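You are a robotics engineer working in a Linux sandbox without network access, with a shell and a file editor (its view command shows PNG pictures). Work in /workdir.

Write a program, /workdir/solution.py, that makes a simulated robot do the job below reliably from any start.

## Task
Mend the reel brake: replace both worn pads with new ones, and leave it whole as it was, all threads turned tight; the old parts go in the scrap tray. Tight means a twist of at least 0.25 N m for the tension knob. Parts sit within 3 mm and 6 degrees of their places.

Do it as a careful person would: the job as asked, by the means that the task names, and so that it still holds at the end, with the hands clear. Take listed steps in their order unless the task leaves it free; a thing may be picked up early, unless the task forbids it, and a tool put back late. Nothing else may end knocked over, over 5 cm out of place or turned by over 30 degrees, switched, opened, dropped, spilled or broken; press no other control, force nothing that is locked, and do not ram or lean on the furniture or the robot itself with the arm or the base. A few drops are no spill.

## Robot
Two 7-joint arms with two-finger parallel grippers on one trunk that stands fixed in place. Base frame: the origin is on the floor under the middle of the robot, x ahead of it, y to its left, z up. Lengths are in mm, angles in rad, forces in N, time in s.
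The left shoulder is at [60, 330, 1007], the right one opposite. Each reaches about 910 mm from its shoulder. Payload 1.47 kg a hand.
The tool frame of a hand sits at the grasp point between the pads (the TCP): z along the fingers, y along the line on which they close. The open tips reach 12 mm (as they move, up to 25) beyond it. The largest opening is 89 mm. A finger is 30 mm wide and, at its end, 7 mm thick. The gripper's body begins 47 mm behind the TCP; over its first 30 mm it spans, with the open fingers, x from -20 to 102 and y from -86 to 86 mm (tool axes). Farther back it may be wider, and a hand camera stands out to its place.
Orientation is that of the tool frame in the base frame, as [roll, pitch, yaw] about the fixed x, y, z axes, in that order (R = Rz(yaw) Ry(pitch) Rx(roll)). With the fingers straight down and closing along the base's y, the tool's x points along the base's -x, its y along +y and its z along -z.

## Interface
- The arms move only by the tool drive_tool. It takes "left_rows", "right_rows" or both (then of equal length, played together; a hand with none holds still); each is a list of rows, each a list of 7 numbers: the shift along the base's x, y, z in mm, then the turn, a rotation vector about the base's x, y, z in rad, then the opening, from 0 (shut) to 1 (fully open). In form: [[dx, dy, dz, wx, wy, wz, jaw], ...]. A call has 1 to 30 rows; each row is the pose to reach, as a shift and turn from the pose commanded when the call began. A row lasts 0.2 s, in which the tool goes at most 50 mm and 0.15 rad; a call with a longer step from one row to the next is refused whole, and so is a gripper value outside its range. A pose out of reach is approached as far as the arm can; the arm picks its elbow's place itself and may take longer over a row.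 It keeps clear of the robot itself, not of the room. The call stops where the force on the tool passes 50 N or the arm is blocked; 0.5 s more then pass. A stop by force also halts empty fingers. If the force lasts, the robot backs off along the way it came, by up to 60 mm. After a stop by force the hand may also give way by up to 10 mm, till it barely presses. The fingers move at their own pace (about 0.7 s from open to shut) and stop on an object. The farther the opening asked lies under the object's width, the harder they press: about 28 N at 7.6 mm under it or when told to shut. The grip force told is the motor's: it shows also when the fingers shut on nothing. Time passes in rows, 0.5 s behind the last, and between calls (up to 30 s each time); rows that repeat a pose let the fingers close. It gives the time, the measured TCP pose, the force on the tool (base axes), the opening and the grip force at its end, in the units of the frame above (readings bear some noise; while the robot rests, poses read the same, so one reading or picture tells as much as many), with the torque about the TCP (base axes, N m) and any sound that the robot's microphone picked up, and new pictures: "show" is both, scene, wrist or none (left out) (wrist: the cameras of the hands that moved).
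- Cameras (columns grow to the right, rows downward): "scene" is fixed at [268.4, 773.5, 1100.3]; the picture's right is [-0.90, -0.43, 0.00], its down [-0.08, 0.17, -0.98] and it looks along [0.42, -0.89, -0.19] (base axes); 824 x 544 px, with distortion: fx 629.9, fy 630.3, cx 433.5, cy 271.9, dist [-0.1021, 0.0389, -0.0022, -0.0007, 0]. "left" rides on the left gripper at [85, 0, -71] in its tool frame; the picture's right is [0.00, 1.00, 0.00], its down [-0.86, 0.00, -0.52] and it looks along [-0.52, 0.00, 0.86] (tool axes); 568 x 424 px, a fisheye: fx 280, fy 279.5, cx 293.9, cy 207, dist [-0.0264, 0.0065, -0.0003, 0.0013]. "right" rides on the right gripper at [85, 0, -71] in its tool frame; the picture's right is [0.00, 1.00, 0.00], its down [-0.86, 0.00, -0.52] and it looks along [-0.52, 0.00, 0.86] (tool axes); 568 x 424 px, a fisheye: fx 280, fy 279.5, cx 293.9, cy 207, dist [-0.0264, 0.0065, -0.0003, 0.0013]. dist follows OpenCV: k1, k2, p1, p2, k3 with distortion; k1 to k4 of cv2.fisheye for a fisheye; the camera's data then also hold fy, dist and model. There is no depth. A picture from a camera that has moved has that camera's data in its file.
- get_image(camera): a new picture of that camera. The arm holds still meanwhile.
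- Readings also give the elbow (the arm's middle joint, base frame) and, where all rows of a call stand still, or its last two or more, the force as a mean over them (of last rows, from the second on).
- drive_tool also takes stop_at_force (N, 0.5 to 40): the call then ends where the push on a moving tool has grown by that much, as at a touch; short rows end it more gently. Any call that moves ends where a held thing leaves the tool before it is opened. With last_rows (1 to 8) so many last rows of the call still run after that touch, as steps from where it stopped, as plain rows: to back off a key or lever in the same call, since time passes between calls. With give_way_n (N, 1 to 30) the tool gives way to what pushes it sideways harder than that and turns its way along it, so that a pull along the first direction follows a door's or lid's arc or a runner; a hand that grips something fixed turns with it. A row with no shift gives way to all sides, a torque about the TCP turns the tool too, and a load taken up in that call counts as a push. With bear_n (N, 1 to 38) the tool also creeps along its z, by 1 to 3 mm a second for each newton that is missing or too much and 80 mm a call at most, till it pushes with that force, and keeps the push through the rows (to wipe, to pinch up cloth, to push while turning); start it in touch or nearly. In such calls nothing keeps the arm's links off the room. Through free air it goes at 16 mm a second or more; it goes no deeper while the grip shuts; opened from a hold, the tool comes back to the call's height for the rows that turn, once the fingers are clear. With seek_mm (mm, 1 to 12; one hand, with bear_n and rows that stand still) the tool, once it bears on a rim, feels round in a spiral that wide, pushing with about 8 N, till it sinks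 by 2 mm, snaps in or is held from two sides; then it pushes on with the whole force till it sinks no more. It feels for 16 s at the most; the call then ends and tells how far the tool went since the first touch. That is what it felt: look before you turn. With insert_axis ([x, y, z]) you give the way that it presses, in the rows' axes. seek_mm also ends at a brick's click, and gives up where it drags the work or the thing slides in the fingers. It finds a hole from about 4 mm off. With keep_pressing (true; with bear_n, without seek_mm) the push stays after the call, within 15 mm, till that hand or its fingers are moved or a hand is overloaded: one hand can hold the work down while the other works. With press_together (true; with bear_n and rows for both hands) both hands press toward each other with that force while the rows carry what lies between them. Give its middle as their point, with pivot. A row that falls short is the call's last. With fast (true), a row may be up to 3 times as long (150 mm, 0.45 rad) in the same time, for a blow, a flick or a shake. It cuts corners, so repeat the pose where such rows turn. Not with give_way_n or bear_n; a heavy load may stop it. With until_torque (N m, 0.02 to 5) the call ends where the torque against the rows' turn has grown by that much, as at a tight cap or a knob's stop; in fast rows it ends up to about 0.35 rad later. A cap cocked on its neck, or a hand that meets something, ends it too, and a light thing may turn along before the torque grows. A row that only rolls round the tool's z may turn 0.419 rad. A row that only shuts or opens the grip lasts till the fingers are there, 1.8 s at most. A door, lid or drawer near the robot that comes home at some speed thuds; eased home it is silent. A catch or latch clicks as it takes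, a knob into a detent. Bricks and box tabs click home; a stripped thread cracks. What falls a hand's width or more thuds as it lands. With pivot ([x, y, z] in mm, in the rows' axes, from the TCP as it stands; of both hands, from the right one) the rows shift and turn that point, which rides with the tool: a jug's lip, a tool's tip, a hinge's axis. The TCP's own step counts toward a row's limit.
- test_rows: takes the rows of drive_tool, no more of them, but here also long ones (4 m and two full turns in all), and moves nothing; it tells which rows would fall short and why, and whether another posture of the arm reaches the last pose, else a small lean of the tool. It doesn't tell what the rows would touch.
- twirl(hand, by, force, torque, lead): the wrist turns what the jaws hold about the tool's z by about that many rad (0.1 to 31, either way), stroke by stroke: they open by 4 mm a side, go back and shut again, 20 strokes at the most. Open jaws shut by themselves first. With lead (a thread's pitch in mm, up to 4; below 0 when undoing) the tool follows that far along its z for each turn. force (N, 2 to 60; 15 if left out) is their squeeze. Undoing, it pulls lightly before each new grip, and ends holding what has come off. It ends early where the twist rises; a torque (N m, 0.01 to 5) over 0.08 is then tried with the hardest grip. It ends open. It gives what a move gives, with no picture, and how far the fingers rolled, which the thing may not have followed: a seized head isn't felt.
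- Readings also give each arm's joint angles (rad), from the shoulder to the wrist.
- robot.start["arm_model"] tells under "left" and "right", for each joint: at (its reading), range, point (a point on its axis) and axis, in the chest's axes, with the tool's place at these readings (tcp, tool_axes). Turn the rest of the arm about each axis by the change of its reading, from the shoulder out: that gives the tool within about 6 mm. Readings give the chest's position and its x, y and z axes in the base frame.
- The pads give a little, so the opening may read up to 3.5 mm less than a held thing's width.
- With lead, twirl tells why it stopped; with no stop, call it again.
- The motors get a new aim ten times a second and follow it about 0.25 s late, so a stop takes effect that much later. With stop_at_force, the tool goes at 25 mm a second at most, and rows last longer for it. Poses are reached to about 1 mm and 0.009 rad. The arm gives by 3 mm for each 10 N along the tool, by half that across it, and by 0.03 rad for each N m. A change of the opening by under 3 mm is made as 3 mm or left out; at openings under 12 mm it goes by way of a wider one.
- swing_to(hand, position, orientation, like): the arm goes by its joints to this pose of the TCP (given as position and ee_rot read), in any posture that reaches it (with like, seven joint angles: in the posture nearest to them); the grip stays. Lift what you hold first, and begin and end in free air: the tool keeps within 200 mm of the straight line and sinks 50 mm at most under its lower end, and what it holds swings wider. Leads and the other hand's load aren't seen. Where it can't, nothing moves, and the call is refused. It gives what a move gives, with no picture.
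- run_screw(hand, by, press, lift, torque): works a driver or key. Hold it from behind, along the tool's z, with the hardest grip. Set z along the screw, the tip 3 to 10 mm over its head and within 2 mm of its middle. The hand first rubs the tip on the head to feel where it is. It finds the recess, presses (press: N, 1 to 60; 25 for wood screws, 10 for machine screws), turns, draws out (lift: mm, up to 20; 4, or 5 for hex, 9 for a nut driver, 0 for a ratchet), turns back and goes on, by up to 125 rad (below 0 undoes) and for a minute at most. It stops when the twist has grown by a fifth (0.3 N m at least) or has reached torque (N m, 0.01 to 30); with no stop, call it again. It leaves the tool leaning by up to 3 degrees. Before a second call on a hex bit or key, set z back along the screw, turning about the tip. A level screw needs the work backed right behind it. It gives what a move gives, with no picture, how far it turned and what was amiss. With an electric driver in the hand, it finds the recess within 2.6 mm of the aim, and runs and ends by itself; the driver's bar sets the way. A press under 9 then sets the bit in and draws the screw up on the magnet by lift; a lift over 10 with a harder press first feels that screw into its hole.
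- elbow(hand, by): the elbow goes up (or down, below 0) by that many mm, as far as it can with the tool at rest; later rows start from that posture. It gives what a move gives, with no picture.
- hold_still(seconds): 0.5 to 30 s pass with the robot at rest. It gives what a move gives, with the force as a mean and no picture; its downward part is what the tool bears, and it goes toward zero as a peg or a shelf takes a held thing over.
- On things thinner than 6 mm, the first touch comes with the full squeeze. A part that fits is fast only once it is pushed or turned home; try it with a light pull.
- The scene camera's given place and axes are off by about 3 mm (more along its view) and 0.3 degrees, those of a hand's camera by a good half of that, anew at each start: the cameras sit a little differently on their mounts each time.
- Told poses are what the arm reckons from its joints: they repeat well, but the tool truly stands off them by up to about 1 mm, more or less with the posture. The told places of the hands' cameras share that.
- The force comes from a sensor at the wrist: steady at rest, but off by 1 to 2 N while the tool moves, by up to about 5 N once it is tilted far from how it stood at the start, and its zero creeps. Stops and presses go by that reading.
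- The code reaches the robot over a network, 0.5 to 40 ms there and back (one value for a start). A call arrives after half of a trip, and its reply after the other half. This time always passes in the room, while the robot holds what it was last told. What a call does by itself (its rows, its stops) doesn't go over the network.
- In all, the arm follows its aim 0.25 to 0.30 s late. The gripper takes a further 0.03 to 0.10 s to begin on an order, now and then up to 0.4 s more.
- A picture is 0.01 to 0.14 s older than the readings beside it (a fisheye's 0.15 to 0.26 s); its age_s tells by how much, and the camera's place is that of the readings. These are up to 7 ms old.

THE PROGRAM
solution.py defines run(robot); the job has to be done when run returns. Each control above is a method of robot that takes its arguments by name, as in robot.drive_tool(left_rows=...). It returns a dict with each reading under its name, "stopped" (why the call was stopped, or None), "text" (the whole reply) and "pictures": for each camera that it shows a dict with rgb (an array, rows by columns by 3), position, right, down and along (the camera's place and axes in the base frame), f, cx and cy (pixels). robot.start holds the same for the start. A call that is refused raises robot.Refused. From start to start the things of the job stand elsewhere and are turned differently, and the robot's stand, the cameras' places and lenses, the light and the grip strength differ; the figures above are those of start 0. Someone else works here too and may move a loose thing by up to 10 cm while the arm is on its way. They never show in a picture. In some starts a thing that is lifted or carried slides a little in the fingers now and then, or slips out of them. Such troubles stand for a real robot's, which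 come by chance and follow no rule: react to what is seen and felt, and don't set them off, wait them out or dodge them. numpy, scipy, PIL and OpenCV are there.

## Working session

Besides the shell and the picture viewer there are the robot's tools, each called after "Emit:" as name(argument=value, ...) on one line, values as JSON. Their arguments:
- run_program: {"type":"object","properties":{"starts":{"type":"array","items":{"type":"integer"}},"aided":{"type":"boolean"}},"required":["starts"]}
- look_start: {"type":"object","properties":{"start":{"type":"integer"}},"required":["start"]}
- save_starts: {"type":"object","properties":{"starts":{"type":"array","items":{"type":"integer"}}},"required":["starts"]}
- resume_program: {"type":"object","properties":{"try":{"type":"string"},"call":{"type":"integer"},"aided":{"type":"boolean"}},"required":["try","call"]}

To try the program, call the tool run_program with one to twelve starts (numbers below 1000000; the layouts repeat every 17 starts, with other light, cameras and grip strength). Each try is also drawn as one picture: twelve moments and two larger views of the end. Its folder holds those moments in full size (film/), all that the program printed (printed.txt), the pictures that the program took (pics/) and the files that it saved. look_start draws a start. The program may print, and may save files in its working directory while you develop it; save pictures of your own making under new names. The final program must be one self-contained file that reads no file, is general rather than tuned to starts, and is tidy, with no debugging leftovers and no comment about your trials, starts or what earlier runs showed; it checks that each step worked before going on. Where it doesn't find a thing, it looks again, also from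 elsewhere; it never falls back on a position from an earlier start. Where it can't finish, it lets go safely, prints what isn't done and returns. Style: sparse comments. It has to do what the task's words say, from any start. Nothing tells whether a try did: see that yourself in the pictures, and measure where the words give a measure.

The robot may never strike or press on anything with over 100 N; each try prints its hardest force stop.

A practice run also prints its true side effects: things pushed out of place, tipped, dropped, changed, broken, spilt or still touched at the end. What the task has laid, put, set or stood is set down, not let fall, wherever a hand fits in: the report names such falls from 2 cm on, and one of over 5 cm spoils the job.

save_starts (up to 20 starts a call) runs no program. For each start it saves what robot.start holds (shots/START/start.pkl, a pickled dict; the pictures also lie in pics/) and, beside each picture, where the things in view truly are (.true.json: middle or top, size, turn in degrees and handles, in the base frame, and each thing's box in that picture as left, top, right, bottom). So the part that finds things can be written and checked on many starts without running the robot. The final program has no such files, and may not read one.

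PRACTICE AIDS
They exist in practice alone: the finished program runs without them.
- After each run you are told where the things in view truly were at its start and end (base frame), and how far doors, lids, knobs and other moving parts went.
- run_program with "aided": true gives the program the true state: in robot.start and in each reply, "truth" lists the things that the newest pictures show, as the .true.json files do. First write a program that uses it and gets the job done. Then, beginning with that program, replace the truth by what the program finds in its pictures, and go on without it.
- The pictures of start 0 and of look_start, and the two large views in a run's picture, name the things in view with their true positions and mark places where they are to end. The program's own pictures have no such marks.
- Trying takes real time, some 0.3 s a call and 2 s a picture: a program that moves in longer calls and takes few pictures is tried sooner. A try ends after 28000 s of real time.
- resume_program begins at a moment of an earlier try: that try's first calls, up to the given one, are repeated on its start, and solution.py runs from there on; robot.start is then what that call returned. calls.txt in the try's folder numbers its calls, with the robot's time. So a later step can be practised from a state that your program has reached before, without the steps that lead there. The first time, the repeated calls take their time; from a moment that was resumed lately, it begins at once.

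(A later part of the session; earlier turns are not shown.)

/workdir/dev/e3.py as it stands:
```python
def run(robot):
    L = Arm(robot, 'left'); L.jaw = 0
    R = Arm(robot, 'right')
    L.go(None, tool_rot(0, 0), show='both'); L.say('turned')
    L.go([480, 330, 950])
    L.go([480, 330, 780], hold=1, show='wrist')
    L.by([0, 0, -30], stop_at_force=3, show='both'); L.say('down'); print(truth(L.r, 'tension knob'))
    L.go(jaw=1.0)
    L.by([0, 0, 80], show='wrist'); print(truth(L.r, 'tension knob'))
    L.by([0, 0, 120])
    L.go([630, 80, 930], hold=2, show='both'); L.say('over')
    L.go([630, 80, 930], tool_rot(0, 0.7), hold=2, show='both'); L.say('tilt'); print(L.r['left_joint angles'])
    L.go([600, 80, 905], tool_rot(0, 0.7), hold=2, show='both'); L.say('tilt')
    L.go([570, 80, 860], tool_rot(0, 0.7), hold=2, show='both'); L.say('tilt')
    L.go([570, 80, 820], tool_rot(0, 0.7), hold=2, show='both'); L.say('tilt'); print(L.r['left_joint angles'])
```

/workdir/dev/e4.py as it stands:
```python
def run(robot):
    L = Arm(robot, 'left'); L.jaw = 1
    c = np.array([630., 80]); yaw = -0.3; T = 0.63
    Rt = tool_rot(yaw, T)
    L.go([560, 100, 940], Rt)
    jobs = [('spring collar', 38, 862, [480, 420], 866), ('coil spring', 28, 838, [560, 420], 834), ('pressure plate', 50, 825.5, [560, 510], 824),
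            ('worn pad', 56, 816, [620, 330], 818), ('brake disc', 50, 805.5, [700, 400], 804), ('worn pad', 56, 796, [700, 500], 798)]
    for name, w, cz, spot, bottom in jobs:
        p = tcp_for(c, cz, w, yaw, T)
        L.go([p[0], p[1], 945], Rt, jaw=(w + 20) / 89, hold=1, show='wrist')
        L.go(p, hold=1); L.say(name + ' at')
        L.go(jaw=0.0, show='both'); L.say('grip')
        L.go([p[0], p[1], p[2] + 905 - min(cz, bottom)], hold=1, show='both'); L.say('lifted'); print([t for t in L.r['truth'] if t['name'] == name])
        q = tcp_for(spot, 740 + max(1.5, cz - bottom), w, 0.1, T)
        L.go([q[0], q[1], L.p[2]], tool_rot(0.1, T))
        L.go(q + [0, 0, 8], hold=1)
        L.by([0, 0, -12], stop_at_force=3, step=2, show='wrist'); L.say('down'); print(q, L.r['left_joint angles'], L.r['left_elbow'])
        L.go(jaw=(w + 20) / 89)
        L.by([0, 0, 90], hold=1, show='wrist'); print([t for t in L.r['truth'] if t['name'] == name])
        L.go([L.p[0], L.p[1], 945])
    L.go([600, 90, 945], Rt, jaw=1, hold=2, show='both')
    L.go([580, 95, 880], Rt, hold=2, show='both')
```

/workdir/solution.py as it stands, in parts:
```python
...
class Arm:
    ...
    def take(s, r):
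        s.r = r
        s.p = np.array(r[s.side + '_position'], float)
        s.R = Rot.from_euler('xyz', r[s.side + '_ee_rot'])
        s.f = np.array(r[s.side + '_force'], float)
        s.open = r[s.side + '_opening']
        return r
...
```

```bash
cd /workdir; cat > dev/aid1.py <<'EOF'
import numpy as np, cv2, pickle, json, time
from scipy.spatial.transform import Rotation as Rot
np.set_printoptions(precision=2, suppress=True, linewidth=170)
TILT = 0.63
LOG = []

def tool_rot(yaw, tilt):
    return Rot.from_euler('ZY', [yaw, -tilt]) * Rot.from_matrix(np.diag([-1., 1, -1]))

def tip(opening):
    return np.sqrt(54.7 ** 2 - (opening / 2 - 9.4) ** 2) - 30

def tcp_for(xy, corner_z, width, yaw, tilt, ahead=2.0):
    t = tip(width)
    if tilt == 0:
        return np.array([xy[0], xy[1], corner_z + t])
    fwd = np.array([np.cos(yaw), np.sin(yaw)])
    off = t * np.sin(tilt) - 15 * np.cos(tilt) + ahead
    return np.array([*(np.array(xy[:2]) - off * fwd), corner_z + t * np.cos(tilt) + 15 * np.sin(tilt) + 0.4])

class Arm:
    def __init__(s, robot, side):
        s.robot, s.side, s.jaw = robot, side, 1.0
        s.sign = 1 if side == 'left' else -1
        s.shoulder = np.array([60., 330 * s.sign])
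        s.read(robot.start)
        s.cp, s.cR, s.yaw, s.tilt = s.p.copy(), s.R, -2 * np.pi * s.sign, 0.0
    def read(s, r):
        s.r = r
        s.p = np.array(r[s.side + '_position'], float)
        s.R = Rot.from_euler('xyz', r[s.side + '_ee_rot'])
        s.f = np.array(r[s.side + '_force'], float)
        s.m = np.array(r[s.side + '_moment'], float)
        s.q = np.array(r[s.side + '_joint angles'], float)
        s.opening = r[s.side + '_opening']
        return r
    def az(s, p):
        return np.arctan2(p[1] - s.shoulder[1], p[0] - s.shoulder[0])
    def outer(s, p, deg=50):
        return s.az(p) - s.sign * np.radians(deg)
    def play(s, poses, **k):
        rows = []
        for p, yaw, tilt in poses:
            if tilt == 0 and s.tilt == 0 and abs(yaw - s.yaw) > 2.5:
                w = np.array([0, 0, yaw - s.yaw])
            else:
                w = (tool_rot(yaw, tilt) * s.cR.inv()).as_rotvec()
            rows.append([float(v) for v in (*(p - s.cp), *w, s.jaw)])
        r = s.read(s.robot.drive_tool(**{s.side + '_rows': rows}, **k))
        if r['stopped']:
            line = np.array([np.r_[s.cp, s.yaw, s.tilt]] + [np.r_[p, y, t] for p, y, t in poses])
            u = np.linspace(0, len(line) - 1, 40 * len(line))
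            fine = np.array([np.interp(u, np.arange(len(line)), c) for c in line.T]).T
            ang = (Rot.from_euler('ZY', fine[:, 3:] * [1, -1]) * Rot.from_matrix(np.diag([-1., 1, -1])) * s.R.inv()).magnitude()
            b = fine[np.argmin(np.linalg.norm(fine[:, :3] - s.p, axis=1) ** 2 + (60 * ang) ** 2)]
            s.yaw, s.tilt = b[3:]
            s.cp, s.cR = (b[:3], tool_rot(*b[3:])) if "row's line" in r['stopped'] else (s.p.copy(), s.R)
        else:
            s.cp, s.yaw, s.tilt = poses[-1]
            s.cR = tool_rot(s.yaw, s.tilt)
        if 'bear_n' in k:
            s.cp = np.array([*s.cp[:2], s.p[2]])
        return r
    def go(s, p=None, yaw=None, tilt=None, jaw=None, step=45., turn=0.14, hold=0, **k):
        p = s.cp.copy() if p is None else np.array(p, float)
        yaw = s.yaw if yaw is None else yaw
        tilt = s.tilt if tilt is None else tilt
        if jaw is not None: s.jaw = min(1.0, jaw / 89)
        a, b = np.r_[s.cp, s.yaw, s.tilt], np.r_[p, yaw, tilt]
        n = int(max(1, np.ceil(np.linalg.norm(p - s.cp) / step), np.ceil(np.hypot(*(b - a)[3:]) / turn)))
        pts = [a + (b - a) * (i + 1) / n for i in range(n)] + [b] * hold
        chunk = 30 if turn > 0.15 else 17 if abs(yaw - s.yaw) > 2.4 else 30
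        for i in range(0, len(pts), chunk):
            r = s.play([(v[:3], v[3], v[4]) for v in pts[i:i + chunk]], **k)
            if r['stopped']: break
        return r
    def settle(s):
        e = s.p - s.cp
        if np.linalg.norm(e) > 0.9 or (s.R * s.cR.inv()).magnitude() > 0.012:
            print('   settle', e, (s.R * s.cR.inv()).as_rotvec() * 1000)
            goal = s.cp.copy(); s.cp, s.cR = s.p.copy(), s.R
            s.go(goal)
    def up(s, dz, **k):
        return s.go(s.cp + [0, 0, dz], **k)
    def say(s, tag=''):
        print('%-22s' % tag, s.side[0], 't', s.r['time'], 'p', s.p, 'e', s.p - s.cp, 'f', s.f, 'm', s.m, 'o', s.opening, 'q', s.q, (s.r['stopped'] or '')[:90])
    def look(s, tag):
        r = s.robot.get_image(camera=s.side)
        pic = r['pictures'][s.side]
        LOG.append(dict(tag=tag, side=s.side, pic=pic, truth=r.get('truth'), p=s.p, R=s.R.as_matrix(), opening=s.opening, t=s.r['time'], q=s.q))
        for t in r.get('truth', []):
            key = t['name']
            if 'centre' in t and key in ('pad rest', 'scrap tray'):
                if key in SEEN and np.linalg.norm(np.array(t['centre']) - SEEN[key]) > 3: print('!!! MOVED', key, SEEN[key], t)
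                SEEN[key] = np.array(t['centre'])
        return r.get('truth', [])
SEEN = {}

def near(things, name, p):
    c = [t for t in things if t['name'] == name]
    if not c: return None
    return min(c, key=lambda t: np.linalg.norm(np.array(t.get('centre', t.get('top')))[:len(p)] - p))

DIM = {'spring collar': (38, 9), 'coil spring': (28, 32), 'pressure plate': (50, 10), 'worn pad': (56, 6), 'brake pad': (56, 6), 'brake disc': (50, 14), 'tension knob': (44, 22)}
SEAT = {'spring collar': 866, 'coil spring': 834, 'pressure plate': 824, 'brake disc': 804}

def job(robot):
    L, R = Arm(robot, 'left'), Arm(robot, 'right')
    T0 = robot.start['truth']
    c = np.array(near(T0, 'tension knob', [600, 0])['centre'][:2])
    def home(a):
        a.go([*a.cp[:2], max(a.cp[2], 985)])
        p = np.array([c[0] - 110, c[1] + a.sign * 330, 1010])
        a.go(p, a.outer(p), TILT * 0.6)
    for a in (L, R):
        p = np.array([400, 300 * a.sign, 1100])
        a.go(p)
        a.go(p, a.outer(p, 60), turn=0.4); a.say('wound'); a.look('survey')
        home(a); a.say('home'); a.look('home')
    K = min((L, R), key=lambda a: np.linalg.norm(c - a.shoulder))
    for a in ([R, L] if K is L else [L, R]):
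        for deg, back, z in ((25, 20, 960), (50, 60, 930), (75, 20, 960)):
            yaw = a.outer(c, deg)
            a.go([*(c - back * np.array([np.cos(yaw), np.sin(yaw)])), z], yaw, TILT, hold=1); a.say('calib'); a.look('calib')
        if a is not K: home(a)
    def held(a, name, tag):
        t = near(a.look(tag), name, a.p)
        print('   held', tag, name, None if t is None else (a.R.inv().apply(np.array(t['centre']) - a.p), t['centre'], t['tilt']), a.opening)
        return t
    def put(a, name, xy, corner, tilt, yaw):
        w = DIM[name][0]
        q = tcp_for(xy, corner, w, yaw, tilt)
        a.go([*q[:2], a.cp[2]], yaw, tilt)
        a.go(q + [0, 0, 60], hold=1); held(a, name, 'over spot')
        a.go(q + [0, 0, 12])
        a.go(q - [0, 0, 6], stop_at_force=3); a.say('put ' + name)
        a.go(jaw=w + 18)
        a.up(85, hold=1); t = near(a.look('after put'), name, xy); print('   lies', t and (t['centre'], t['tilt']), xy)
    # knob
    mid = K.outer(c, 180)
    flat = np.radians(30) + np.round((mid - np.radians(120) - np.radians(30)) / (np.pi / 3)) * np.pi / 3
    K.go([*c, 935], K.outer(c, 60), 0, hold=1); K.say('over knob'); K.look('over knob')
    K.go(yaw=mid, turn=0.4, hold=1); K.look('over knob')
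    K.go(yaw=flat, turn=0.4, jaw=66, hold=1); K.look('over knob'); K.settle()
    K.go([*c, 900], stop_at_force=8); K.say('at knob')
    S = 4 * np.pi / 3
    for i in range(14):
        K.go(jaw=0); K.say('grip')
        if i == 0:
            K.look('knob gripped')
            for j in range(3):
                K.go(yaw=K.yaw + 0.05); K.say('break')
        K.go(K.cp + [0, 0, 1.17], flat + S, turn=0.4); K.say('turned')
        if i >= 7:
            z, f = K.cp[2], K.f[2]
            K.up(7, stop_at_force=6); K.say('pull')
            if not K.r['stopped']: break
            K.go([*K.cp[:2], z])
        K.go(jaw=66)
        K.go(yaw=flat, turn=0.4)
    K.look('knob free')
    K.go([*c, 935], stop_at_force=8); held(K, 'tension knob', 'knob lifted')
    spots = {}
    base = np.array([c[0], max(c[1] + 330, 400)])
    spots['tension knob'] = np.array([c[0] - 170, c[1] + 20]) if K is R else base + [-170, -10]
    spots['spring collar'] = base + [120, 30]
    spots['coil spring'] = base + [45, -5]
    spots['pressure plate'] = base + [-20, 75]
    spots['brake disc'] = base + [-110, 70]
    for k in ('spring collar', 'coil spring', 'pressure plate', 'brake disc'): spots[k][0] = spots[k][0] - 0.5 * (c[0] - 600)
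    kyaw = K.outer(spots['tension knob'], 60)
    K.go(yaw=K.outer(c, 60), turn=0.4)
    put(K, 'tension knob', spots['tension knob'], 742, 0, kyaw)
    home(K)
    def take(a, name, bottom, corner):
        w = DIM[name][0]; yaw = a.outer(c)
        p = tcp_for(c, corner, w, yaw, TILT)
        a.go([*a.cp[:2], max(a.cp[2], 950)])
        a.go([*p[:2], 950], yaw, TILT, jaw=w + 18, hold=1); a.settle(); a.look('over stack')
        a.go(p + [0, 0, 12]); a.go(p, stop_at_force=8); a.say('at ' + name)
        a.go(jaw=0); a.say('grip'); held(a, name, 'gripped')
        a.up(906 - min(bottom, corner), stop_at_force=12); a.say('lifted'); held(a, name, 'lifted')
    for name, bottom, corner in (('spring collar', 866, 867), ('coil spring', 834, 836), ('pressure plate', 824, 825.5), ('worn pad', 818, 816), ('brake disc', 804, 805.5), ('worn pad', 798, 796)):
        if name == 'worn pad':
            home(L)
            take(R, name, bottom, corner)
            t = near(T0 + R.look('tray'), 'scrap tray', [0, 0]); tc = np.array(t.get('centre', t.get('top'))[:2])
            ty = np.radians(t['yaw'] + 90)
            xy = tc + (33 if bottom > 800 else -33) * np.array([np.cos(ty), np.sin(ty)])
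            put(R, name, xy, 745, 0.4, R.outer(xy))
            home(R)
        else:
            take(L, name, bottom, corner)
            put(L, name, spots[name], 740 + corner - bottom, TILT, L.outer(spots[name]))
    def fetch(a, name, xy, corner, tilt, yaw):
        w = DIM[name][0]
        a.go([*a.cp[:2], max(a.cp[2], 950)])
        for attempt in range(3):
            q = tcp_for(xy, corner, w, yaw, tilt)
            if attempt == 0: a.go([*q[:2], 950], yaw, tilt, jaw=w + 18)
            a.go(q + [0, 0, 85], hold=1); a.settle()
            t = near(a.look('before pick'), name, xy)
            if t is None:
                a.up(120); t = near(a.look('search'), name, xy)
            d = np.linalg.norm(t['centre'][:2] - xy); xy = np.array(t['centre'][:2])
            if d < 5: break
            print('!!! MOVED', name, d, t)
        if tilt == 0:
            want = np.radians(t['yaw']); yaw = want + np.round((yaw - want) / (np.pi / 3)) * np.pi / 3
        q = tcp_for(xy, corner, w, yaw, tilt)
        a.go(q + [0, 0, 12], yaw); a.go(q, stop_at_force=4); a.say('at ' + name)
        held(a, name, 'around')
        a.go(jaw=0); a.say('grip'); held(a, name, 'gripped')
        a.up(60, hold=1); held(a, name, 'raised')
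    def fit(a, name, seat, drop):
        w = DIM[name][0]; yaw = a.outer(c)
        p = tcp_for(c, 906 + max(drop, 0), w, yaw, TILT)
        a.go([*a.cp[:2], p[2]])
        a.go(p, yaw, TILT, hold=1); a.settle(); held(a, name, 'over spindle')
        a.go(tcp_for(c, seat + drop - 4, w, yaw, TILT), stop_at_force=5); a.say('seated ' + name); held(a, name, 'seated')
        a.go(jaw=w + 18)
        a.go([*a.cp[:2], 950], hold=1); t = near(a.look('after fit'), name, [*c, seat]); print('   sits', t and (t['centre'], t['tilt']))
    pads = sorted([np.array(t['centre'][:2]) for t in T0 if t['name'] == 'brake pad'], key=lambda p: p[0])
    for name, seat in (('brake pad', 798), ('brake disc', 804), ('brake pad', 818), ('pressure plate', 824), ('coil spring', 834), ('spring collar', 866)):
        if name == 'brake pad':
            xy = pads.pop(0)
            fetch(L, name, xy, 750, TILT, L.outer(xy)); fit(L, name, seat, -2)
        else:
            fetch(L, name, spots[name], 741.5, TILT, L.outer(spots[name])); fit(L, name, seat, 1.5)
    if K is not L: home(L)
    fetch(K, 'tension knob', spots['tension knob'], 742, 0, kyaw)
    K.go([*K.cp[:2], 932])
    start = K.yaw + np.round((mid + np.radians(120) - K.yaw) / (np.pi / 3)) * np.pi / 3
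    K.go([*c, 932]); K.go(yaw=start, turn=0.4, hold=1); K.settle(); held(K, 'tension knob', 'over spindle')
    K.go([*c, 903], stop_at_force=4); K.say('knob on'); held(K, 'tension knob', 'knob on')
    for i in range(14):
        K.go(yaw=start - S, turn=0.3, bear_n=4, until_torque=0.45); K.say('screwed')
        if K.r['stopped']: break
        K.go(jaw=66); K.go(yaw=start, turn=0.4); K.go(jaw=0); K.say('grip')
    print(K.r['text'][-600:])
    held(K, 'tension knob', 'tight')
    for i in range(4):
        K.go(yaw=K.yaw - 0.02); K.say('more')
    K.go(jaw=66); K.up(30); home(K); K.look('end')

def run(robot):
    try:
        job(robot)
    finally:
        pickle.dump(LOG, open('log.pkl', 'wb'))
EOF
cp dev/aid1.py solution.py
```

```text
(no output)
```

Emit:
run_program(starts=[5], aided=true)

```text
start 5: the program crashed; ended at 9 s after 8 calls; force stops 0; side effects: none; picture: runs/008_start5/film.png
truly, at the start (base frame, mm): brake pad middle [532.0, 169.0, 755.0], turned -58.0 degrees; brake disc middle [630.0, 80.0, 811.0], turned -90.0 degrees; brake pad middle [612.0, 219.0, 755.0], turned -58.0 degrees; pressure plate middle [630.0, 80.0, 829.0], turned -90.0 degrees; coil spring middle [630.0, 80.0, 850.0], turned -90.0 degrees; spring collar middle [630.0, 80.0, 870.0], turned -90.0 degrees; tension knob middle [630.0, 80.0, 886.0], turned -90.0 degrees; worn pad middle [630.0, 80.0, 801.0], turned -90.0 degrees; worn pad middle [630.0, 80.0, 821.0], turned -90.0 degrees; scrap tray top [607.0, -221.0, 744.0], turned -109.0 degrees
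truly, at the end (base frame, mm): brake pad middle [532.0, 169.0, 755.0], turned -58.0 degrees; brake disc middle [630.0, 80.0, 811.0], turned -90.0 degrees; brake pad middle [612.0, 219.0, 755.0], turned -58.0 degrees; pressure plate middle [630.0, 80.0, 829.0], turned -90.0 degrees; coil spring middle [630.0, 80.0, 850.0], turned -90.0 degrees; spring collar middle [630.0, 80.0, 870.0], turned -90.0 degrees; tension knob middle [630.0, 80.0, 886.0], turned -90.0 degrees; worn pad middle [630.0, 80.0, 801.0], turned -90.0 degrees; worn pad middle [630.0, 80.0, 821.0], turned -90.0 degrees; scrap tray top [607.0, -221.0, 744.0], turned -109.0 degrees; pad rest middle [572.0, 194.0, 746.0], turned -58.0 degrees
wound                  l t 4.4 p [ 400.2  300.4 1100.2] e [0.2 0.4 0.2] f [-0.1  0.1  0. ] m [-0.01 -0.02 -0.01] o 88.9 q [-0.13 -0.46  0.16  2.09  0.07  1.51  2.02] 
home                   l t 6.8 p [ 519.7  409.7 1010. ] e [-0.3 -0.3  0. ] f [-0.4 -1.3 -0.4] m [ 0.16 -0.05  0.05] o 88.9 q [-0.25 -0.18 -0.05  2.2   0.38  0.96  1.95] 
Traceback (most recent call last):
  File "solution.py", line 248, in run
    job(robot)
    ~~~^^^^^^^
  File "solution.py", line 118, in job
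    a.go(p, a.outer(p, 60), turn=0.4); a.say('wound'); a.look('survey')
    ~~~~^^^^^^^^^^^^^^^^^^^^^^^^^^^^^
  File "solution.py", line 74, in go
    r = s.play([(v[:3], v[3], v[4]) for v in pts[i:i + chunk]], **k)
  File "solution.py", line 49, in play
    r = s.read(s.robot.drive_tool(**{s.side + '_rows': rows}, **k))
               ~~~~~~~~~~~~~~~~~~^^^^^^^^^^^^^^^^^^^^^^^^^^^^^^^^^
Refused: row 1 steps farther than a row can; nothing moved
```

```bash
cd /workdir; ls runs/008_start5; cut -c1-215 runs/008_start5/printed.txt | head -64
```

```text
calls.txt
film
film.png
log.pkl
pics
printed.txt
solution.py
wound                  l t 4.4 p [ 400.2  300.4 1100.2] e [0.2 0.4 0.2] f [-0.1  0.1  0. ] m [-0.01 -0.02 -0.01] o 88.9 q [-0.13 -0.46  0.16  2.09  0.07  1.51  2.02] 
home                   l t 6.8 p [ 519.7  409.7 1010. ] e [-0.3 -0.3  0. ] f [-0.4 -1.3 -0.4] m [ 0.16 -0.05  0.05] o 88.9 q [-0.25 -0.18 -0.05  2.2   0.38  0.96  1.95] 
Traceback (most recent call last):
  File "solution.py", line 248, in run
    job(robot)
    ~~~^^^^^^^
  File "solution.py", line 118, in job
    a.go(p, a.outer(p, 60), turn=0.4); a.say('wound'); a.look('survey')
    ~~~~^^^^^^^^^^^^^^^^^^^^^^^^^^^^^
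  File "solution.py", line 74, in go
    r = s.play([(v[:3], v[3], v[4]) for v in pts[i:i + chunk]], **k)
  File "solution.py", line 49, in play
    r = s.read(s.robot.drive_tool(**{s.side + '_rows': rows}, **k))
               ~~~~~~~~~~~~~~~~~~^^^^^^^^^^^^^^^^^^^^^^^^^^^^^^^^^
Refused: row 1 steps farther than a row can; nothing moved
```

```bash
cd /workdir; cat runs/008_start5/calls.txt; cat > solution.py <<'EOF'
import numpy as np
def run(robot):
    def t(rows, side='right'):
        try:
            r = robot.drive_tool(**{side + '_rows': rows}); print('ok', rows[0], r[side + '_ee_rot'], r[side + '_joint angles'], r['stopped']); return r
        except robot.Refused as e:
            print('refused', rows[0], e)
    t([[0, 0, 0, 0, 0, -0.396, 1]])
    t([[0, 0, 0, 0.001, 0, -0.396, 1]])
    t([[0, 0, 0, 0.003, 0, -0.396, 1]])
    t([[0, 0, 0, 0.01, 0, -0.396, 1]])
    t([[0, 0, 0, 0.03, 0, -0.396, 1]])
    t([[0, 0, 0, 0, 0, -0.396, 1]])
    t([[1, 0, 0, 0, 0, -0.396, 1]])
    t([[5, 0, 0, 0, 0, -0.396, 1]])
    t([[0, 0, 5, 0, 0, -0.396, 1]])
    t([[0, 0, 0, 0.05, 0, 0, 1]])
    t([[0, 0, 0, 0, 0, -0.396, 1]])
    r = robot.test_rows(right_rows=[[600, 0, 0, 0, 0, 0, 1]]); print({k: v for k, v in r.items()})
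    r = robot.test_rows(right_rows=[[100, 0, 0, 0, 0, 0, 1]]); print({k: v for k, v in r.items()})
    r = robot.test_rows(left_rows=[[0, 0, 0, 0, 0, -1.5, 1]]); print({k: v for k, v in r.items()})
    r = t([[0, 0, 0, 0, 0, -0.4 * i, 1] for i in range(1, 5)], 'left'); print(r['text'][-500:])
    r = robot.swing_to(hand='left', position=[400, 300, 1100], orientation=[3.1416, 0, 2.0], like=[-0.13, -0.46, 0.16, 2.09, 0.07, 1.51, 2.02]); print(r['text'])
EOF
```

```text
1 1.2 s drive_tool
2 4.4 s drive_tool
3 4.4 s get_image
4 5.2 s drive_tool
5 6.8 s drive_tool
6 6.8 s get_image
7 8.6 s drive_tool
```

Emit:
run_program(starts=[5], aided=true)

```text
start 5: the program ran to its end; ended at 17 s after 16 calls; force stops 0; side effects: none; picture: runs/009_start5/film.png
truly, at the start (base frame, mm): brake pad middle [532.0, 169.0, 755.0], turned -58.0 degrees; brake disc middle [630.0, 80.0, 811.0], turned -90.0 degrees; brake pad middle [612.0, 219.0, 755.0], turned -58.0 degrees; pressure plate middle [630.0, 80.0, 829.0], turned -90.0 degrees; coil spring middle [630.0, 80.0, 850.0], turned -90.0 degrees; spring collar middle [630.0, 80.0, 870.0], turned -90.0 degrees; tension knob middle [630.0, 80.0, 886.0], turned -90.0 degrees; worn pad middle [630.0, 80.0, 801.0], turned -90.0 degrees; worn pad middle [630.0, 80.0, 821.0], turned -90.0 degrees; scrap tray top [607.0, -221.0, 744.0], turned -109.0 degrees
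truly, at the end (base frame, mm): brake pad middle [532.0, 169.0, 755.0], turned -58.0 degrees; brake disc middle [630.0, 80.0, 811.0], turned -90.0 degrees; brake pad middle [612.0, 219.0, 755.0], turned -58.0 degrees; pressure plate middle [630.0, 80.0, 829.0], turned -90.0 degrees; coil spring middle [630.0, 80.0, 850.0], turned -90.0 degrees; spring collar middle [630.0, 80.0, 870.0], turned -90.0 degrees; tension knob middle [630.0, 80.0, 886.0], turned -90.0 degrees; worn pad middle [630.0, 80.0, 801.0], turned -90.0 degrees; worn pad middle [630.0, 80.0, 821.0], turned -90.0 degrees; scrap tray top [607.0, -221.0, 744.0], turned -109.0 degrees; pad rest middle [572.0, 194.0, 746.0], turned -58.0 degrees
e disc', 'centre': [630.0, 80.0, 811.0], 'size': [50.0, 50.0, 14.0], 'yaw': -90.0, 'tilt': 0, 'foot_top_z': [804.0, 818.0]}, {'name': 'brake pad', 'centre': [612.0, 219.0, 755.0], 'size': [56.0, 56.0, 6.0], 'yaw': -58.0, 'tilt': 0, 'foot_top_z': [752.0, 758.0]}, {'name': 'pressure plate', 'centre': [630.0, 80.0, 829.0], 'size': [50.0, 50.0, 10.0], 'yaw': -90.0, 'tilt': 0, 'foot_top_z': [824.0, 834.0]}, {'name': 'coil spring', 'centre': [630.0, 80.0, 850.0], 'size': [28.0, 28.0, 32.0], 'yaw': -90.0, 'tilt': 0, 'foot_top_z': [834.0, 866.0]}, {'name': 'spring collar', 'centre': [630.0, 80.0, 870.0], 'size': [38.0, 38.0, 9.0], 'yaw': -90.0, 'tilt': 0, 'foot_top_z': [866.0, 875.0]}, {'name': 'tension knob', 'centre': [630.0, 80.0, 886.0], 'size': [50.0, 44.0, 22.0], 'yaw': -90.0, 'tilt': 0, 'foot_top_z': [875.0, 897.0]}, {'name': 'worn pad', 'centre': [630.0, 80.0, 801.0], 'size': [56.0, 56.0, 6.0], 'yaw': -90.0, 'tilt': 0, 'foot_top_z': [798.0, 804.0]}, {'name': 'worn pad', 'centre': [630.0, 80.0, 821.0], 'size': [56.0, 56.0, 6.0], 'yaw': -90.0, 'tilt': 0, 'foot_top_z':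 [818.0, 824.0]}, {'name': 'scrap tray', 'top': [607.0, -221.0, 744.0], 'size': [114.0, 164.0], 'yaw': -109.0}], 'pictures': {}}
ok [0, 0, 0, 0, 0, -0.4, 1] [-3.136, -0.003, 1.541] [2.532, -1.389, -0.541, 1.859, -0.878, 2.431, -3.06] None
431, -3.06]
left_elbow: [304.9, 468.1, 1104.0]
right_position: [369.6, -131.1, 1153.7]
right_ee_rot: [-3.096, -0.061, -0.026]
right_force: [0.2, 0.3, -0.1]
right_moment: [-0.03, 0.03, 0.0]
right_opening: 88.9
right_grip_force: 0.0
right_joint angles: [0.354, -0.401, 0.157, 1.909, 0.07, 1.553, 0.527]
right_elbow: [-4.9, -345.0, 1297.2]
left joints allow a turn about the tool's z of: [0.175, -6.283]
chest position: [-0.1, 0.2, 1007.1]
chest axes: [[1.0, 0.0, 0.0], [0.0, 1.0, 0.0], [0.0, 0.0, 1.0]]
time: 16.8
left_position: [400.5, 299.7, 1100.0]
left_ee_rot: [-3.14, 0.0, 1.998]
left_force: [0.0, 0.0, 0.1]
left_moment: [-0.01, 0.0, 0.0]
left_opening: 88.9
left_grip_force: 0.0
left_joint angles: [-0.131, -0.461, 0.164, 2.093, 0.073, 1.506, 2.011]
left_elbow: [-21.9, 311.1, 1292.1]
right_position: [369.6, -131.2, 1153.7]
right_ee_rot: [-3.096, -0.061, -0.026]
right_force: [0.1, 0.3, -0.2]
right_moment: [-0.03, 0.03, 0.01]
right_opening: 88.9
right_grip_force: 0.0
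right_joint angles: [0.354, -0.401, 0.157, 1.909, 0.07, 1.553, 0.527]
right_elbow: [-4.9, -345.0, 1297.2]
chest position: [-0.1, 0.2, 1007.1]
chest axes: [[1.0, 0.0, 0.0], [0.0, 1.0, 0.0], [0.0, 0.0, 1.0]]
```

```bash
cd /workdir; cut -c1-600 runs/009_start5/printed.txt | head -15
```

```text
ok [0, 0, 0, 0, 0, -0.396, 1] [-3.14, 0.0, 2.746] [0.827, -0.34, -0.195, 1.838, -0.065, 1.639, -2.108] None
ok [0, 0, 0, 0.001, 0, -0.396, 1] [3.142, -0.002, 2.35] [0.761, -0.337, -0.147, 1.838, -0.047, 1.637, -1.73] None
ok [0, 0, 0, 0.003, 0, -0.396, 1] [3.142, 0.0, 1.95] [0.695, -0.333, -0.096, 1.84, -0.031, 1.635, -1.347] None
ok [0, 0, 0, 0.01, 0, -0.396, 1] [3.138, -0.013, 1.552] [0.63, -0.342, -0.049, 1.848, -0.009, 1.623, -0.967] None
ok [0, 0, 0, 0.03, 0, -0.396, 1] [-3.14, -0.04, 1.163] [0.564, -0.361, -0.005, 1.873, 0.021, 1.597, -0.604] None
ok [0, 0, 0, 0, 0, -0.396, 1] [-3.14, -0.04, 0.763] [0.496, -0.367, 0.052, 1.878, 0.028, 1.592, -0.218] None
ok [1, 0, 0, 0, 0, -0.396, 1] [-3.14, -0.038, 0.365] [0.426, -0.367, 0.112, 1.876, 0.035, 1.592, 0.169] None
refused [5, 0, 0, 0, 0, -0.396, 1] row 1 steps farther than a row can; nothing moved
refused [0, 0, 5, 0, 0, -0.396, 1] row 1 steps farther than a row can; nothing moved
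ok [0, 0, 0, 0.05, 0, 0, 1] [-3.096, -0.061, 0.363] [0.426, -0.393, 0.089, 1.906, 0.07, 1.56, 0.147] None
ok [0, 0, 0, 0, 0, -0.396, 1] [-3.094, -0.059, -0.032] [0.353, -0.401, 0.157, 1.909, 0.072, 1.553, 0.532] None
{'stopped': None, 'text': 'right hand would fall short: row 1 (row 1: the arm is stretched; short by 327.0 mm and 0.0 rad; no clear posture reaches the last pose from here)', 'right hand would fall short': 'row 1 (row 1: the arm is stretched; short by 327.0 mm and 0.0 rad; no clear posture reaches the last pose from here)', 'truth': [{'name': 'brake pad', 'centre': [532.0, 169.0, 755.0], 'size': [56.0, 56.0, 6.0], 'yaw': -58.0, 'tilt': 0, 'foot_top_z': [752.0, 758.0]}, {'name': 'brake disc', 'centre': [630.0, 80.0, 811.0], 'size': [50.0, 50.0, 14.0], 'yaw': -90.0, 'tilt': 0, 'foot_top_z': [804
{'stopped': None, 'text': 'every row is in reach', 'every row is in reach': '', 'truth': [{'name': 'brake pad', 'centre': [532.0, 169.0, 755.0], 'size': [56.0, 56.0, 6.0], 'yaw': -58.0, 'tilt': 0, 'foot_top_z': [752.0, 758.0]}, {'name': 'brake disc', 'centre': [630.0, 80.0, 811.0], 'size': [50.0, 50.0, 14.0], 'yaw': -90.0, 'tilt': 0, 'foot_top_z': [804.0, 818.0]}, {'name': 'brake pad', 'centre': [612.0, 219.0, 755.0], 'size': [56.0, 56.0, 6.0], 'yaw': -58.0, 'tilt': 0, 'foot_top_z': [752.0, 758.0]}, {'name': 'pressure plate', 'centre': [630.0, 80.0, 829.0], 'size': [50.0, 50.0, 10.0], 'yaw': -
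{'stopped': None, 'text': 'every row is in reach', 'every row is in reach': '', 'truth': [{'name': 'brake pad', 'centre': [532.0, 169.0, 755.0], 'size': [56.0, 56.0, 6.0], 'yaw': -58.0, 'tilt': 0, 'foot_top_z': [752.0, 758.0]}, {'name': 'brake disc', 'centre': [630.0, 80.0, 811.0], 'size': [50.0, 50.0, 14.0], 'yaw': -90.0, 'tilt': 0, 'foot_top_z': [804.0, 818.0]}, {'name': 'brake pad', 'centre': [612.0, 219.0, 755.0], 'size': [56.0, 56.0, 6.0], 'yaw': -58.0, 'tilt': 0, 'foot_top_z': [752.0, 758.0]}, {'name': 'pressure plate', 'centre': [630.0, 80.0, 829.0], 'size': [50.0, 50.0, 10.0], 'yaw': -
ok [0, 0, 0, 0, 0, -0.4, 1] [-3.136, -0.003, 1.541] [2.532, -1.389, -0.541, 1.859, -0.878, 2.431, -3.06] None
```

```bash
cd /workdir; python3 - <<'EOF'
s=open('dev/aid1.py').read()
s=s.replace("""        a.go(p)
        a.go(p, a.outer(p, 60), turn=0.4); a.say('wound'); a.look('survey')""","""        a.go(yaw=a.outer(p, 60), turn=0.4); a.say('wound')
        a.go(p); a.say('survey'); a.look('survey')""")
open('dev/aid1.py','w').write(s)
EOF
cp dev/aid1.py solution.py
```

```text
(no output)
```

Emit:
run_program(starts=[5], aided=true)

```text
start 5: the program ran to its end; ended at 518 s after 393 calls; force stops 0; side effects: none; picture: runs/010_start5/film.png
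truly, at the start (base frame, mm): brake pad middle [532.0, 169.0, 755.0], turned -58.0 degrees; brake disc middle [630.0, 80.0, 811.0], turned -90.0 degrees; brake pad middle [612.0, 219.0, 755.0], turned -58.0 degrees; pressure plate middle [630.0, 80.0, 829.0], turned -90.0 degrees; coil spring middle [630.0, 80.0, 850.0], turned -90.0 degrees; spring collar middle [630.0, 80.0, 870.0], turned -90.0 degrees; tension knob middle [630.0, 80.0, 886.0], turned -90.0 degrees; worn pad middle [630.0, 80.0, 801.0], turned -90.0 degrees; worn pad middle [630.0, 80.0, 821.0], turned -90.0 degrees; scrap tray top [607.0, -221.0, 744.0], turned -109.0 degrees
truly, at the end (base frame, mm): brake pad middle [630.0, 80.0, 801.0], turned -61.0 degrees; brake disc middle [630.0, 80.0, 811.0], turned -89.0 degrees; brake pad middle [630.0, 80.0, 821.0], turned -71.0 degrees; pressure plate middle [630.0, 80.0, 829.0], turned -96.0 degrees; coil spring middle [630.0, 80.0, 850.0], turned -89.0 degrees; spring collar middle [630.0, 80.0, 870.0], turned -89.0 degrees; tension knob middle [630.0, 80.0, 886.0], turned 130.0 degrees; worn pad middle [572.0, -209.0, 747.0], turned -111.0 degrees; worn pad middle [643.0, -231.0, 747.0], turned -115.0 degrees; scrap tray top [605.0, -220.0, 744.0], turned -110.0 degrees; scrap tray middle [605.0, -220.0, 755.0], turned -110.0 degrees; pad rest middle [572.0, 194.0, 746.0], turned -58.0 degrees
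04] o 43.9 q [-0.05  0.68  0.63  1.44 -0.41  1.16 -2.31] 
grip                   l t 479.3 p [629.7  80.2 887. ] e [-0.3  0.2 -3.9] f [-0.4  0.   1.8] m [0.03 0.01 0.  ] o 43.9 q [ 0.5   0.59 -0.11  1.46  0.07  1.1   1.61] 
screwed                l t 482.7 p [630.2  80.7 885.5] e [0.2 0.7 0. ] f [1.6 0.7 2.7] m [-0.17 -0.07  0.02] o 43.9 q [-0.03  0.68  0.61  1.45 -0.41  1.15 -2.3 ] 
grip                   l t 489.0 p [629.6  80.4 883.5] e [-0.4  0.4 -2. ] f [-1.6  0.7  1.3] m [0.04 0.11 0.01] o 43.6 q [ 0.52  0.59 -0.13  1.46  0.08  1.09  1.6 ] 
screwed                l t 492.4 p [630.3  80.6 882.2] e [0.3 0.6 0. ] f [-0.1  0.2  2.8] m [-0.01 -0.03  0.05] o 43.6 q [-0.03  0.68  0.6   1.45 -0.4   1.14 -2.31] 
grip                   l t 498.5 p [629.6  79.9 880.1] e [-0.4 -0.1 -2.1] f [-1.2  0.   1.3] m [0.09 0.11 0.04] o 43.6 q [ 0.52  0.6  -0.14  1.47  0.09  1.08  1.59] 
screwed                l t 502.2 p [630.5  80.7 878.6] e [0. 0. 0.] f [-2.1  3.1  2. ] m [-0.28  0.11 -0.01] o 43.6 q [-0.02  0.68  0.59  1.45 -0.4   1.13 -2.3 ] stopped in row 14 (left hand): the torque grew by the amount asked; the commanded pose is 
99]
left_elbow: [279.1, 304.9, 1206.9]
right_position: [520.7, -249.4, 1010.0]
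right_ee_rot: [-3.14, 0.377, -2.089]
right_force: [0.8, 0.3, 0.6]
right_moment: [-0.06, 0.18, 0.06]
right_opening: 73.4
right_grip_force: 0.0
right_joint angles: [-0.042, -0.183, 0.08, 2.19, 0.408, 0.965, 1.923]
right_elbow: [58.0, -326.0, 1305.1]
left joints allow a turn about the tool's z of: [0.873, -5.76]
chest position: [-0.1, 0.2, 1007.1]
chest axes: [[1.0, 0.0, 0.0], [0.0, 1.0, 0.0], [0.0, 0.0, 1.0]]
stopped in row 14 (left hand): the torque grew by the amount asked; the commanded pose is now the measured one
   held tight tension knob (array([ 0.63, -0.58, -7.4 ]), [630.0, 80.0, 886.0], 0) 43.6
more                   l t 503.1 p [630.5  80.7 878.5] e [ 0.   0.  -0.1] f [-0.7 -0.3  0.5] m [0.37 0.19 0.37] o 43.6 q [-0.02  0.68  0.59  1.45 -0.4   1.13 -2.3 ] 
more                   l t 503.8 p [630.5  80.7 878.5] e [ 0.   0.  -0.1] f [-1.1  1.8 -0.4] m [-0.54 -0.11  0.5 ] o 43.6 q [-0.02  0.68  0.59  1.45 -0.4   1.13 -2.31] 
more                   l t 504.6 p [630.5  80.7 878.4] e [ 0.   0.  -0.2] f [-0.9  1.6 -0.3] m [-0.54 -0.04  0.52] o 43.9 q [-0.02  0.68  0.59  1.45 -0.41  1.13 -2.33] 
more                   l t 505.4 p [630.5  80.7 878.3] e [ 0.   0.  -0.3] f [-1.6  1.8  0.7] m [-0.09  0.02  0.69] o 43.9 q [-0.02  0.68  0.6   1.45 -0.41  1.13 -2.34]
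```

```bash
cd /workdir; ls runs/010_start5; cut -c1-200 runs/010_start5/printed.txt | grep -v '^grip\|^turned' | head -50
```

```text
calls.txt
film
film.png
log.pkl
pics
printed.txt
solution.py
wound                  l t 3.3 p [ 335.8  200.6 1147.9] e [0.2 0.  0.2] f [-0.2  0.2 -0.1] m [-0.03 -0.03  0.01] o 88.9 q [-0.28 -0.63  0.45  2.    0.26  1.72  2.13] 
survey                 l t 4.5 p [ 400.5  300.2 1099.3] e [ 0.5  0.2 -0.7] f [ 0.3 -0.2  0.1] m [ 0.02  0.04 -0.01] o 88.9 q [-0.36 -0.48  0.33  2.09  0.15  1.52  1.94] 
home                   l t 7.7 p [ 520.9  409.4 1010.6] e [ 0.9 -0.6  0.6] f [ 0.3 -1.2 -0.3] m [0.16 0.02 0.02] o 88.9 q [-0.47 -0.18  0.16  2.19  0.42  0.97  1.92] 
wound                  r t 11.0 p [ 368.4 -130.8 1153.4] e [-0.2  0.3  0.2] f [0.1 0.1 0. ] m [-0.03  0.01  0.01] o 88.9 q [ 0.09 -0.36  0.36  1.84  0.13  1.65  2.46] 
survey                 r t 13.2 p [ 400.  -299.5 1100.7] e [0.  0.5 0.7] f [-0.1 -0.1  0. ] m [ 0.02 -0.02  0.  ] o 88.9 q [-0.02 -0.46  0.09  2.09  0.04  1.5   2.06] 
home                   r t 16.2 p [ 520.4 -250.8 1010.6] e [ 0.4 -0.8  0.6] f [0.6 0.1 0.7] m [-0.02  0.12  0.04] o 88.9 q [ 0.01 -0.18  0.03  2.19  0.39  0.97  1.94] 
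calib                  r t 19.4 p [620.2  61.  960.7] e [-0.02 -1.55  0.7 ] f [0.5 0.1 0.4] m [0.   0.13 0.06] o 88.9 q [0.34 0.41 0.25 1.75 0.44 0.46 2.29] 
calib                  r t 21.0 p [625.5  18.2 930.9] e [-0.03 -1.97  0.9 ] f [0.6 0.5 0.8] m [-0.1   0.14  0.06] o 88.9 q [0.1  0.53 0.39 1.62 0.52 0.78 1.72] 
calib                  r t 23.4 p [637.2  61.5 961. ] e [0.12 0.21 1.  ] f [0.3 0.2 0.6] m [-0.05  0.08  0.04] o 88.9 q [0.19 0.86 0.41 0.99 0.33 1.29 1.58] 
calib                  l t 30.6 p [617.4  95.5 960.4] e [0.6  0.48 0.4 ] f [ 0.1 -1.7 -0.6] m [ 0.17 -0.04  0.07] o 88.9 q [-0.1   0.18  0.47  2.08  0.55  0.39  2.18] 
calib                  l t 33.0 p [613.3 137.  929.5] e [ 0.16 -0.58 -0.5 ] f [ 0.5 -1.8 -1.1] m [ 0.15  0.02 -0.03] o 88.9 q [-0.28  0.3   0.51  1.96  0.65  0.73  1.58] 
calib                  l t 34.6 p [633.6  99.2 960.1] e [ 0.58 -0.57  0.1 ] f [ 0.7 -1.4 -1.1] m [ 0.1   0.09 -0.1 ] o 88.9 q [-0.24  0.55  0.55  1.53  0.39  1.11  1.48] 
over knob              l t 36.4 p [630.4  79.8 935.4] e [ 0.4 -0.2  0.4] f [-0.1  0.  -0.4] m [ 0.01 -0.02  0.  ] o 88.9 q [ 0.21  0.57  0.28  1.36 -0.16  1.23  2.18] 
   settle [ 1.2 -0.1 -0.6] [-3.37  2.67 -4.  ]
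at knob                l t 43.2 p [629.   79.9 900.7] e [-1.  -0.1  0.7] f [ 0.1 -0.2 -0.4] m [ 0.02  0.01 -0.01] o 65.9 q [-0.25  0.82  0.99  1.4  -0.69  1.29 -1.83] 
break                  l t 45.8 p [628.9  80.  900.4] e [-1.1  0.   0.4] f [-1.3  0.4  0.3] m [-0.07 -0.31 -0.14] o 43.9 q [-0.24  0.81  0.98  1.4  -0.68  1.28 -1.78] 
break                  l t 46.6 p [629.   80.  900.5] e [-1.   0.   0.5] f [ 1.5 -1.  -0.2] m [ 0.03 -0.15 -0.04] o 43.9 q [-0.24  0.81  0.97  1.4  -0.67  1.28 -1.74] 
break                  l t 47.3 p [629.   80.  900.5] e [-1.   0.   0.5] f [ 0.8 -1.9  0. ] m [ 0.19  0.02 -0.09] o 43.9 q [-0.23  0.81  0.96  1.4  -0.66  1.28 -1.7 ] 
pull                   l t 110.0 p [629.7  81.5 910.4] e [-0.3   1.5  -0.02] f [ 2.3  1.  -1. ] m [ 0.04 -0.01 -0.03] o 44.3 q [ 0.2   0.58  0.28  1.43 -0.17  1.16  2.09] stopped in row 1 (left hand):
pull                   l t 120.3 p [629.7  81.1 911. ] e [-0.3   1.1   0.03] f [ 2.2  1.6 -0.7] m [-0.03  0.04  0.04] o 44.3 q [ 0.22  0.58  0.26  1.42 -0.15  1.16  2.07] stopped in row 1 (left hand):
pull                   l t 130.5 p [629.7  80.7 917.8] e [-0.3  0.7 -0.9] f [ 0.8  2.8 -1.3] m [ 0.01 -0.02 -0.01] o 44.3 q [ 0.23  0.58  0.26  1.4  -0.15  1.18  2.08] 
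   held knob lifted tension knob (array([-1.27,  0.05, 14.  ]), [629.0, 78.0, 921.0], 0) 44.3
   held over spot tension knob (array([-1.13,  0.36, 14.1 ]), [460.0, 399.0, 811.0], 1) 44.3
put tension knob       l t 138.7 p [459.4 399.8 765.5] e [-0.6  -0.2  -0.11] f [-0.3 -0.3  0.7] m [-0.01 -0.01 -0.01] o 44.3 q [-0.12  0.19 -0.04  2.49  0.02  0.46  2.09] stopped in row 1 (left hand):
   lies ([461.0, 399.0, 751.0], 0) [460. 400.]
at spring collar       l t 150.9 p [627.7  83.8 895.1] e [-1.2   0.03 -0.41] f [ 0.5 -2.  -1.1] m [ 0.17  0.03 -0.02] o 56.2 q [0.15 0.4  0.14 1.88 0.81 0.68 1.54] 
   held gripped spring collar (array([10.98, -1.05, 22.45]), [629.0, 80.0, 871.0], 0) 36.7
lifted                 l t 154.8 p [628.4  83.6 935.7] e [-0.5  -0.17  0.19] f [ 0.6 -2.1 -1.4] m [ 0.17  0.03 -0.03] o 36.7 q [0.16 0.34 0.12 1.85 0.76 0.74 1.61] 
   held lifted spring collar (array([11.67, -0.49, 22.07]), [629.0, 80.0, 911.0], 0) 36.7
   held over spot spring collar (array([13.12, -0.82, 23.6 ]), [733.0, 440.0, 802.0], 3) 36.7
put spring collar      l t 161.3 p [731.2 442.7 771.8] e [-0.82  0.13  0.09] f [ 0.4 -1.7 -0.8] m [ 0.18 -0.01  0.08] o 36.7 q [-0.25  0.8  -0.02  1.57  1.    0.63  1.37] stopped in row 1 (left hand):
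   lies ([734.0, 440.0, 744.0], 0) [735. 440.]
   settle [-1.09  0.46  0.6 ] [-1.28  4.33  0.11]
at coil spring         l t 171.7 p [628.8  84.5 864.7] e [ 0.01  0.36 -0.34] f [ 0.3 -1.9 -1.2] m [ 0.15 -0.01  0.  ] o 45.7 q [0.16 0.45 0.15 1.88 0.85 0.63 1.48] 
   held gripped coil spring (array([ 4.74, -0.16, 14.73]), [630.0, 80.0, 850.0], 0) 27.4
lifted                 l t 176.4 p [629.   84.2 937.4] e [0.21 0.06 0.36] f [ 0.3 -1.8 -1.7] m [ 0.13 -0.01 -0.01] o 27.4 q [0.17 0.34 0.11 1.84 0.75 0.75 1.62] 
   held lifted coil spring (array([ 5.  , -0.22, 14.18]), [630.0, 80.0, 923.0], 0) 27.4
   held over spot coil spring (array([ 5.3 , -0.82, 15.21]), [660.0, 404.0, 815.0], 0) 27.4
put coil spring        l t 182.5 p [657.1 408.8 770.9] e [ 0.26  0.86 -0.06] f [ 0.1 -1.4 -0.5] m [ 0.14 -0.04  0.06] o 27.4 q [-0.22  0.6  -0.02  1.91  1.18  0.57  1.16] stopped in row 1 (left hand):
   lies ([660.0, 405.0, 756.0], 0) [660. 405.]
   settle [-0.03 -0.77  0.7 ] [ 1.04 -3.56 -0.89]
at pressure plate      l t 191.3 p [628.6  83.6 851.4] e [-0.53  0.63 -1.46] f [ 0.4 -1.7 -1.1] m [0.14 0.   0.  ] o 68.4 q [0.16 0.48 0.15 1.89 0.87 0.6  1.45] 
   held gripped pressure plate (array([ 9.82,  0.15, 20.69]), [630.0, 80.0, 829.0], 0) 48.2
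lifted                 l t 196.9 p [629.2  83.8 933.9] e [ 0.07  0.83 -0.96] f [ 0.7 -1.8 -2.6] m [ 0.15  0.05 -0.04] o 48.2 q [0.18 0.34 0.11 1.85 0.76 0.75 1.61] 
   held lifted pressure plate (array([10.41, -0.25, 20.76]), [630.0, 80.0, 911.0], 0) 48.2
   held over spot pressure plate (array([10.47, -0.13, 20.22]), [596.0, 485.0, 806.0], 0) 48.2
put pressure plate     l t 205.0 p [592.7 487.8 767.5] e [0.27 1.08 0.08] f [-0.1 -1.  -0.4] m [ 0.17 -0.05  0.1 ] o 48.2 q [-0.29  0.51 -0.12  2.08  1.32  0.58  1.02] stopped in row 1 (left hand): th
   lies ([596.0, 485.0, 745.0], 0) [595. 485.]
at worn pad            r t 215.9 p [629.7  77.  842.4] e [-0.11 -0.5  -0.16] f [1.1 0.3 0.5] m [-0.05  0.19  0.13] o 74.2 q [0.2  0.76 0.41 1.53 0.47 0.6  1.75] 
   held gripped worn pad (array([10.15, -0.12, 19.21]), [630.0, 80.0, 821.0], 0) 55.4
```

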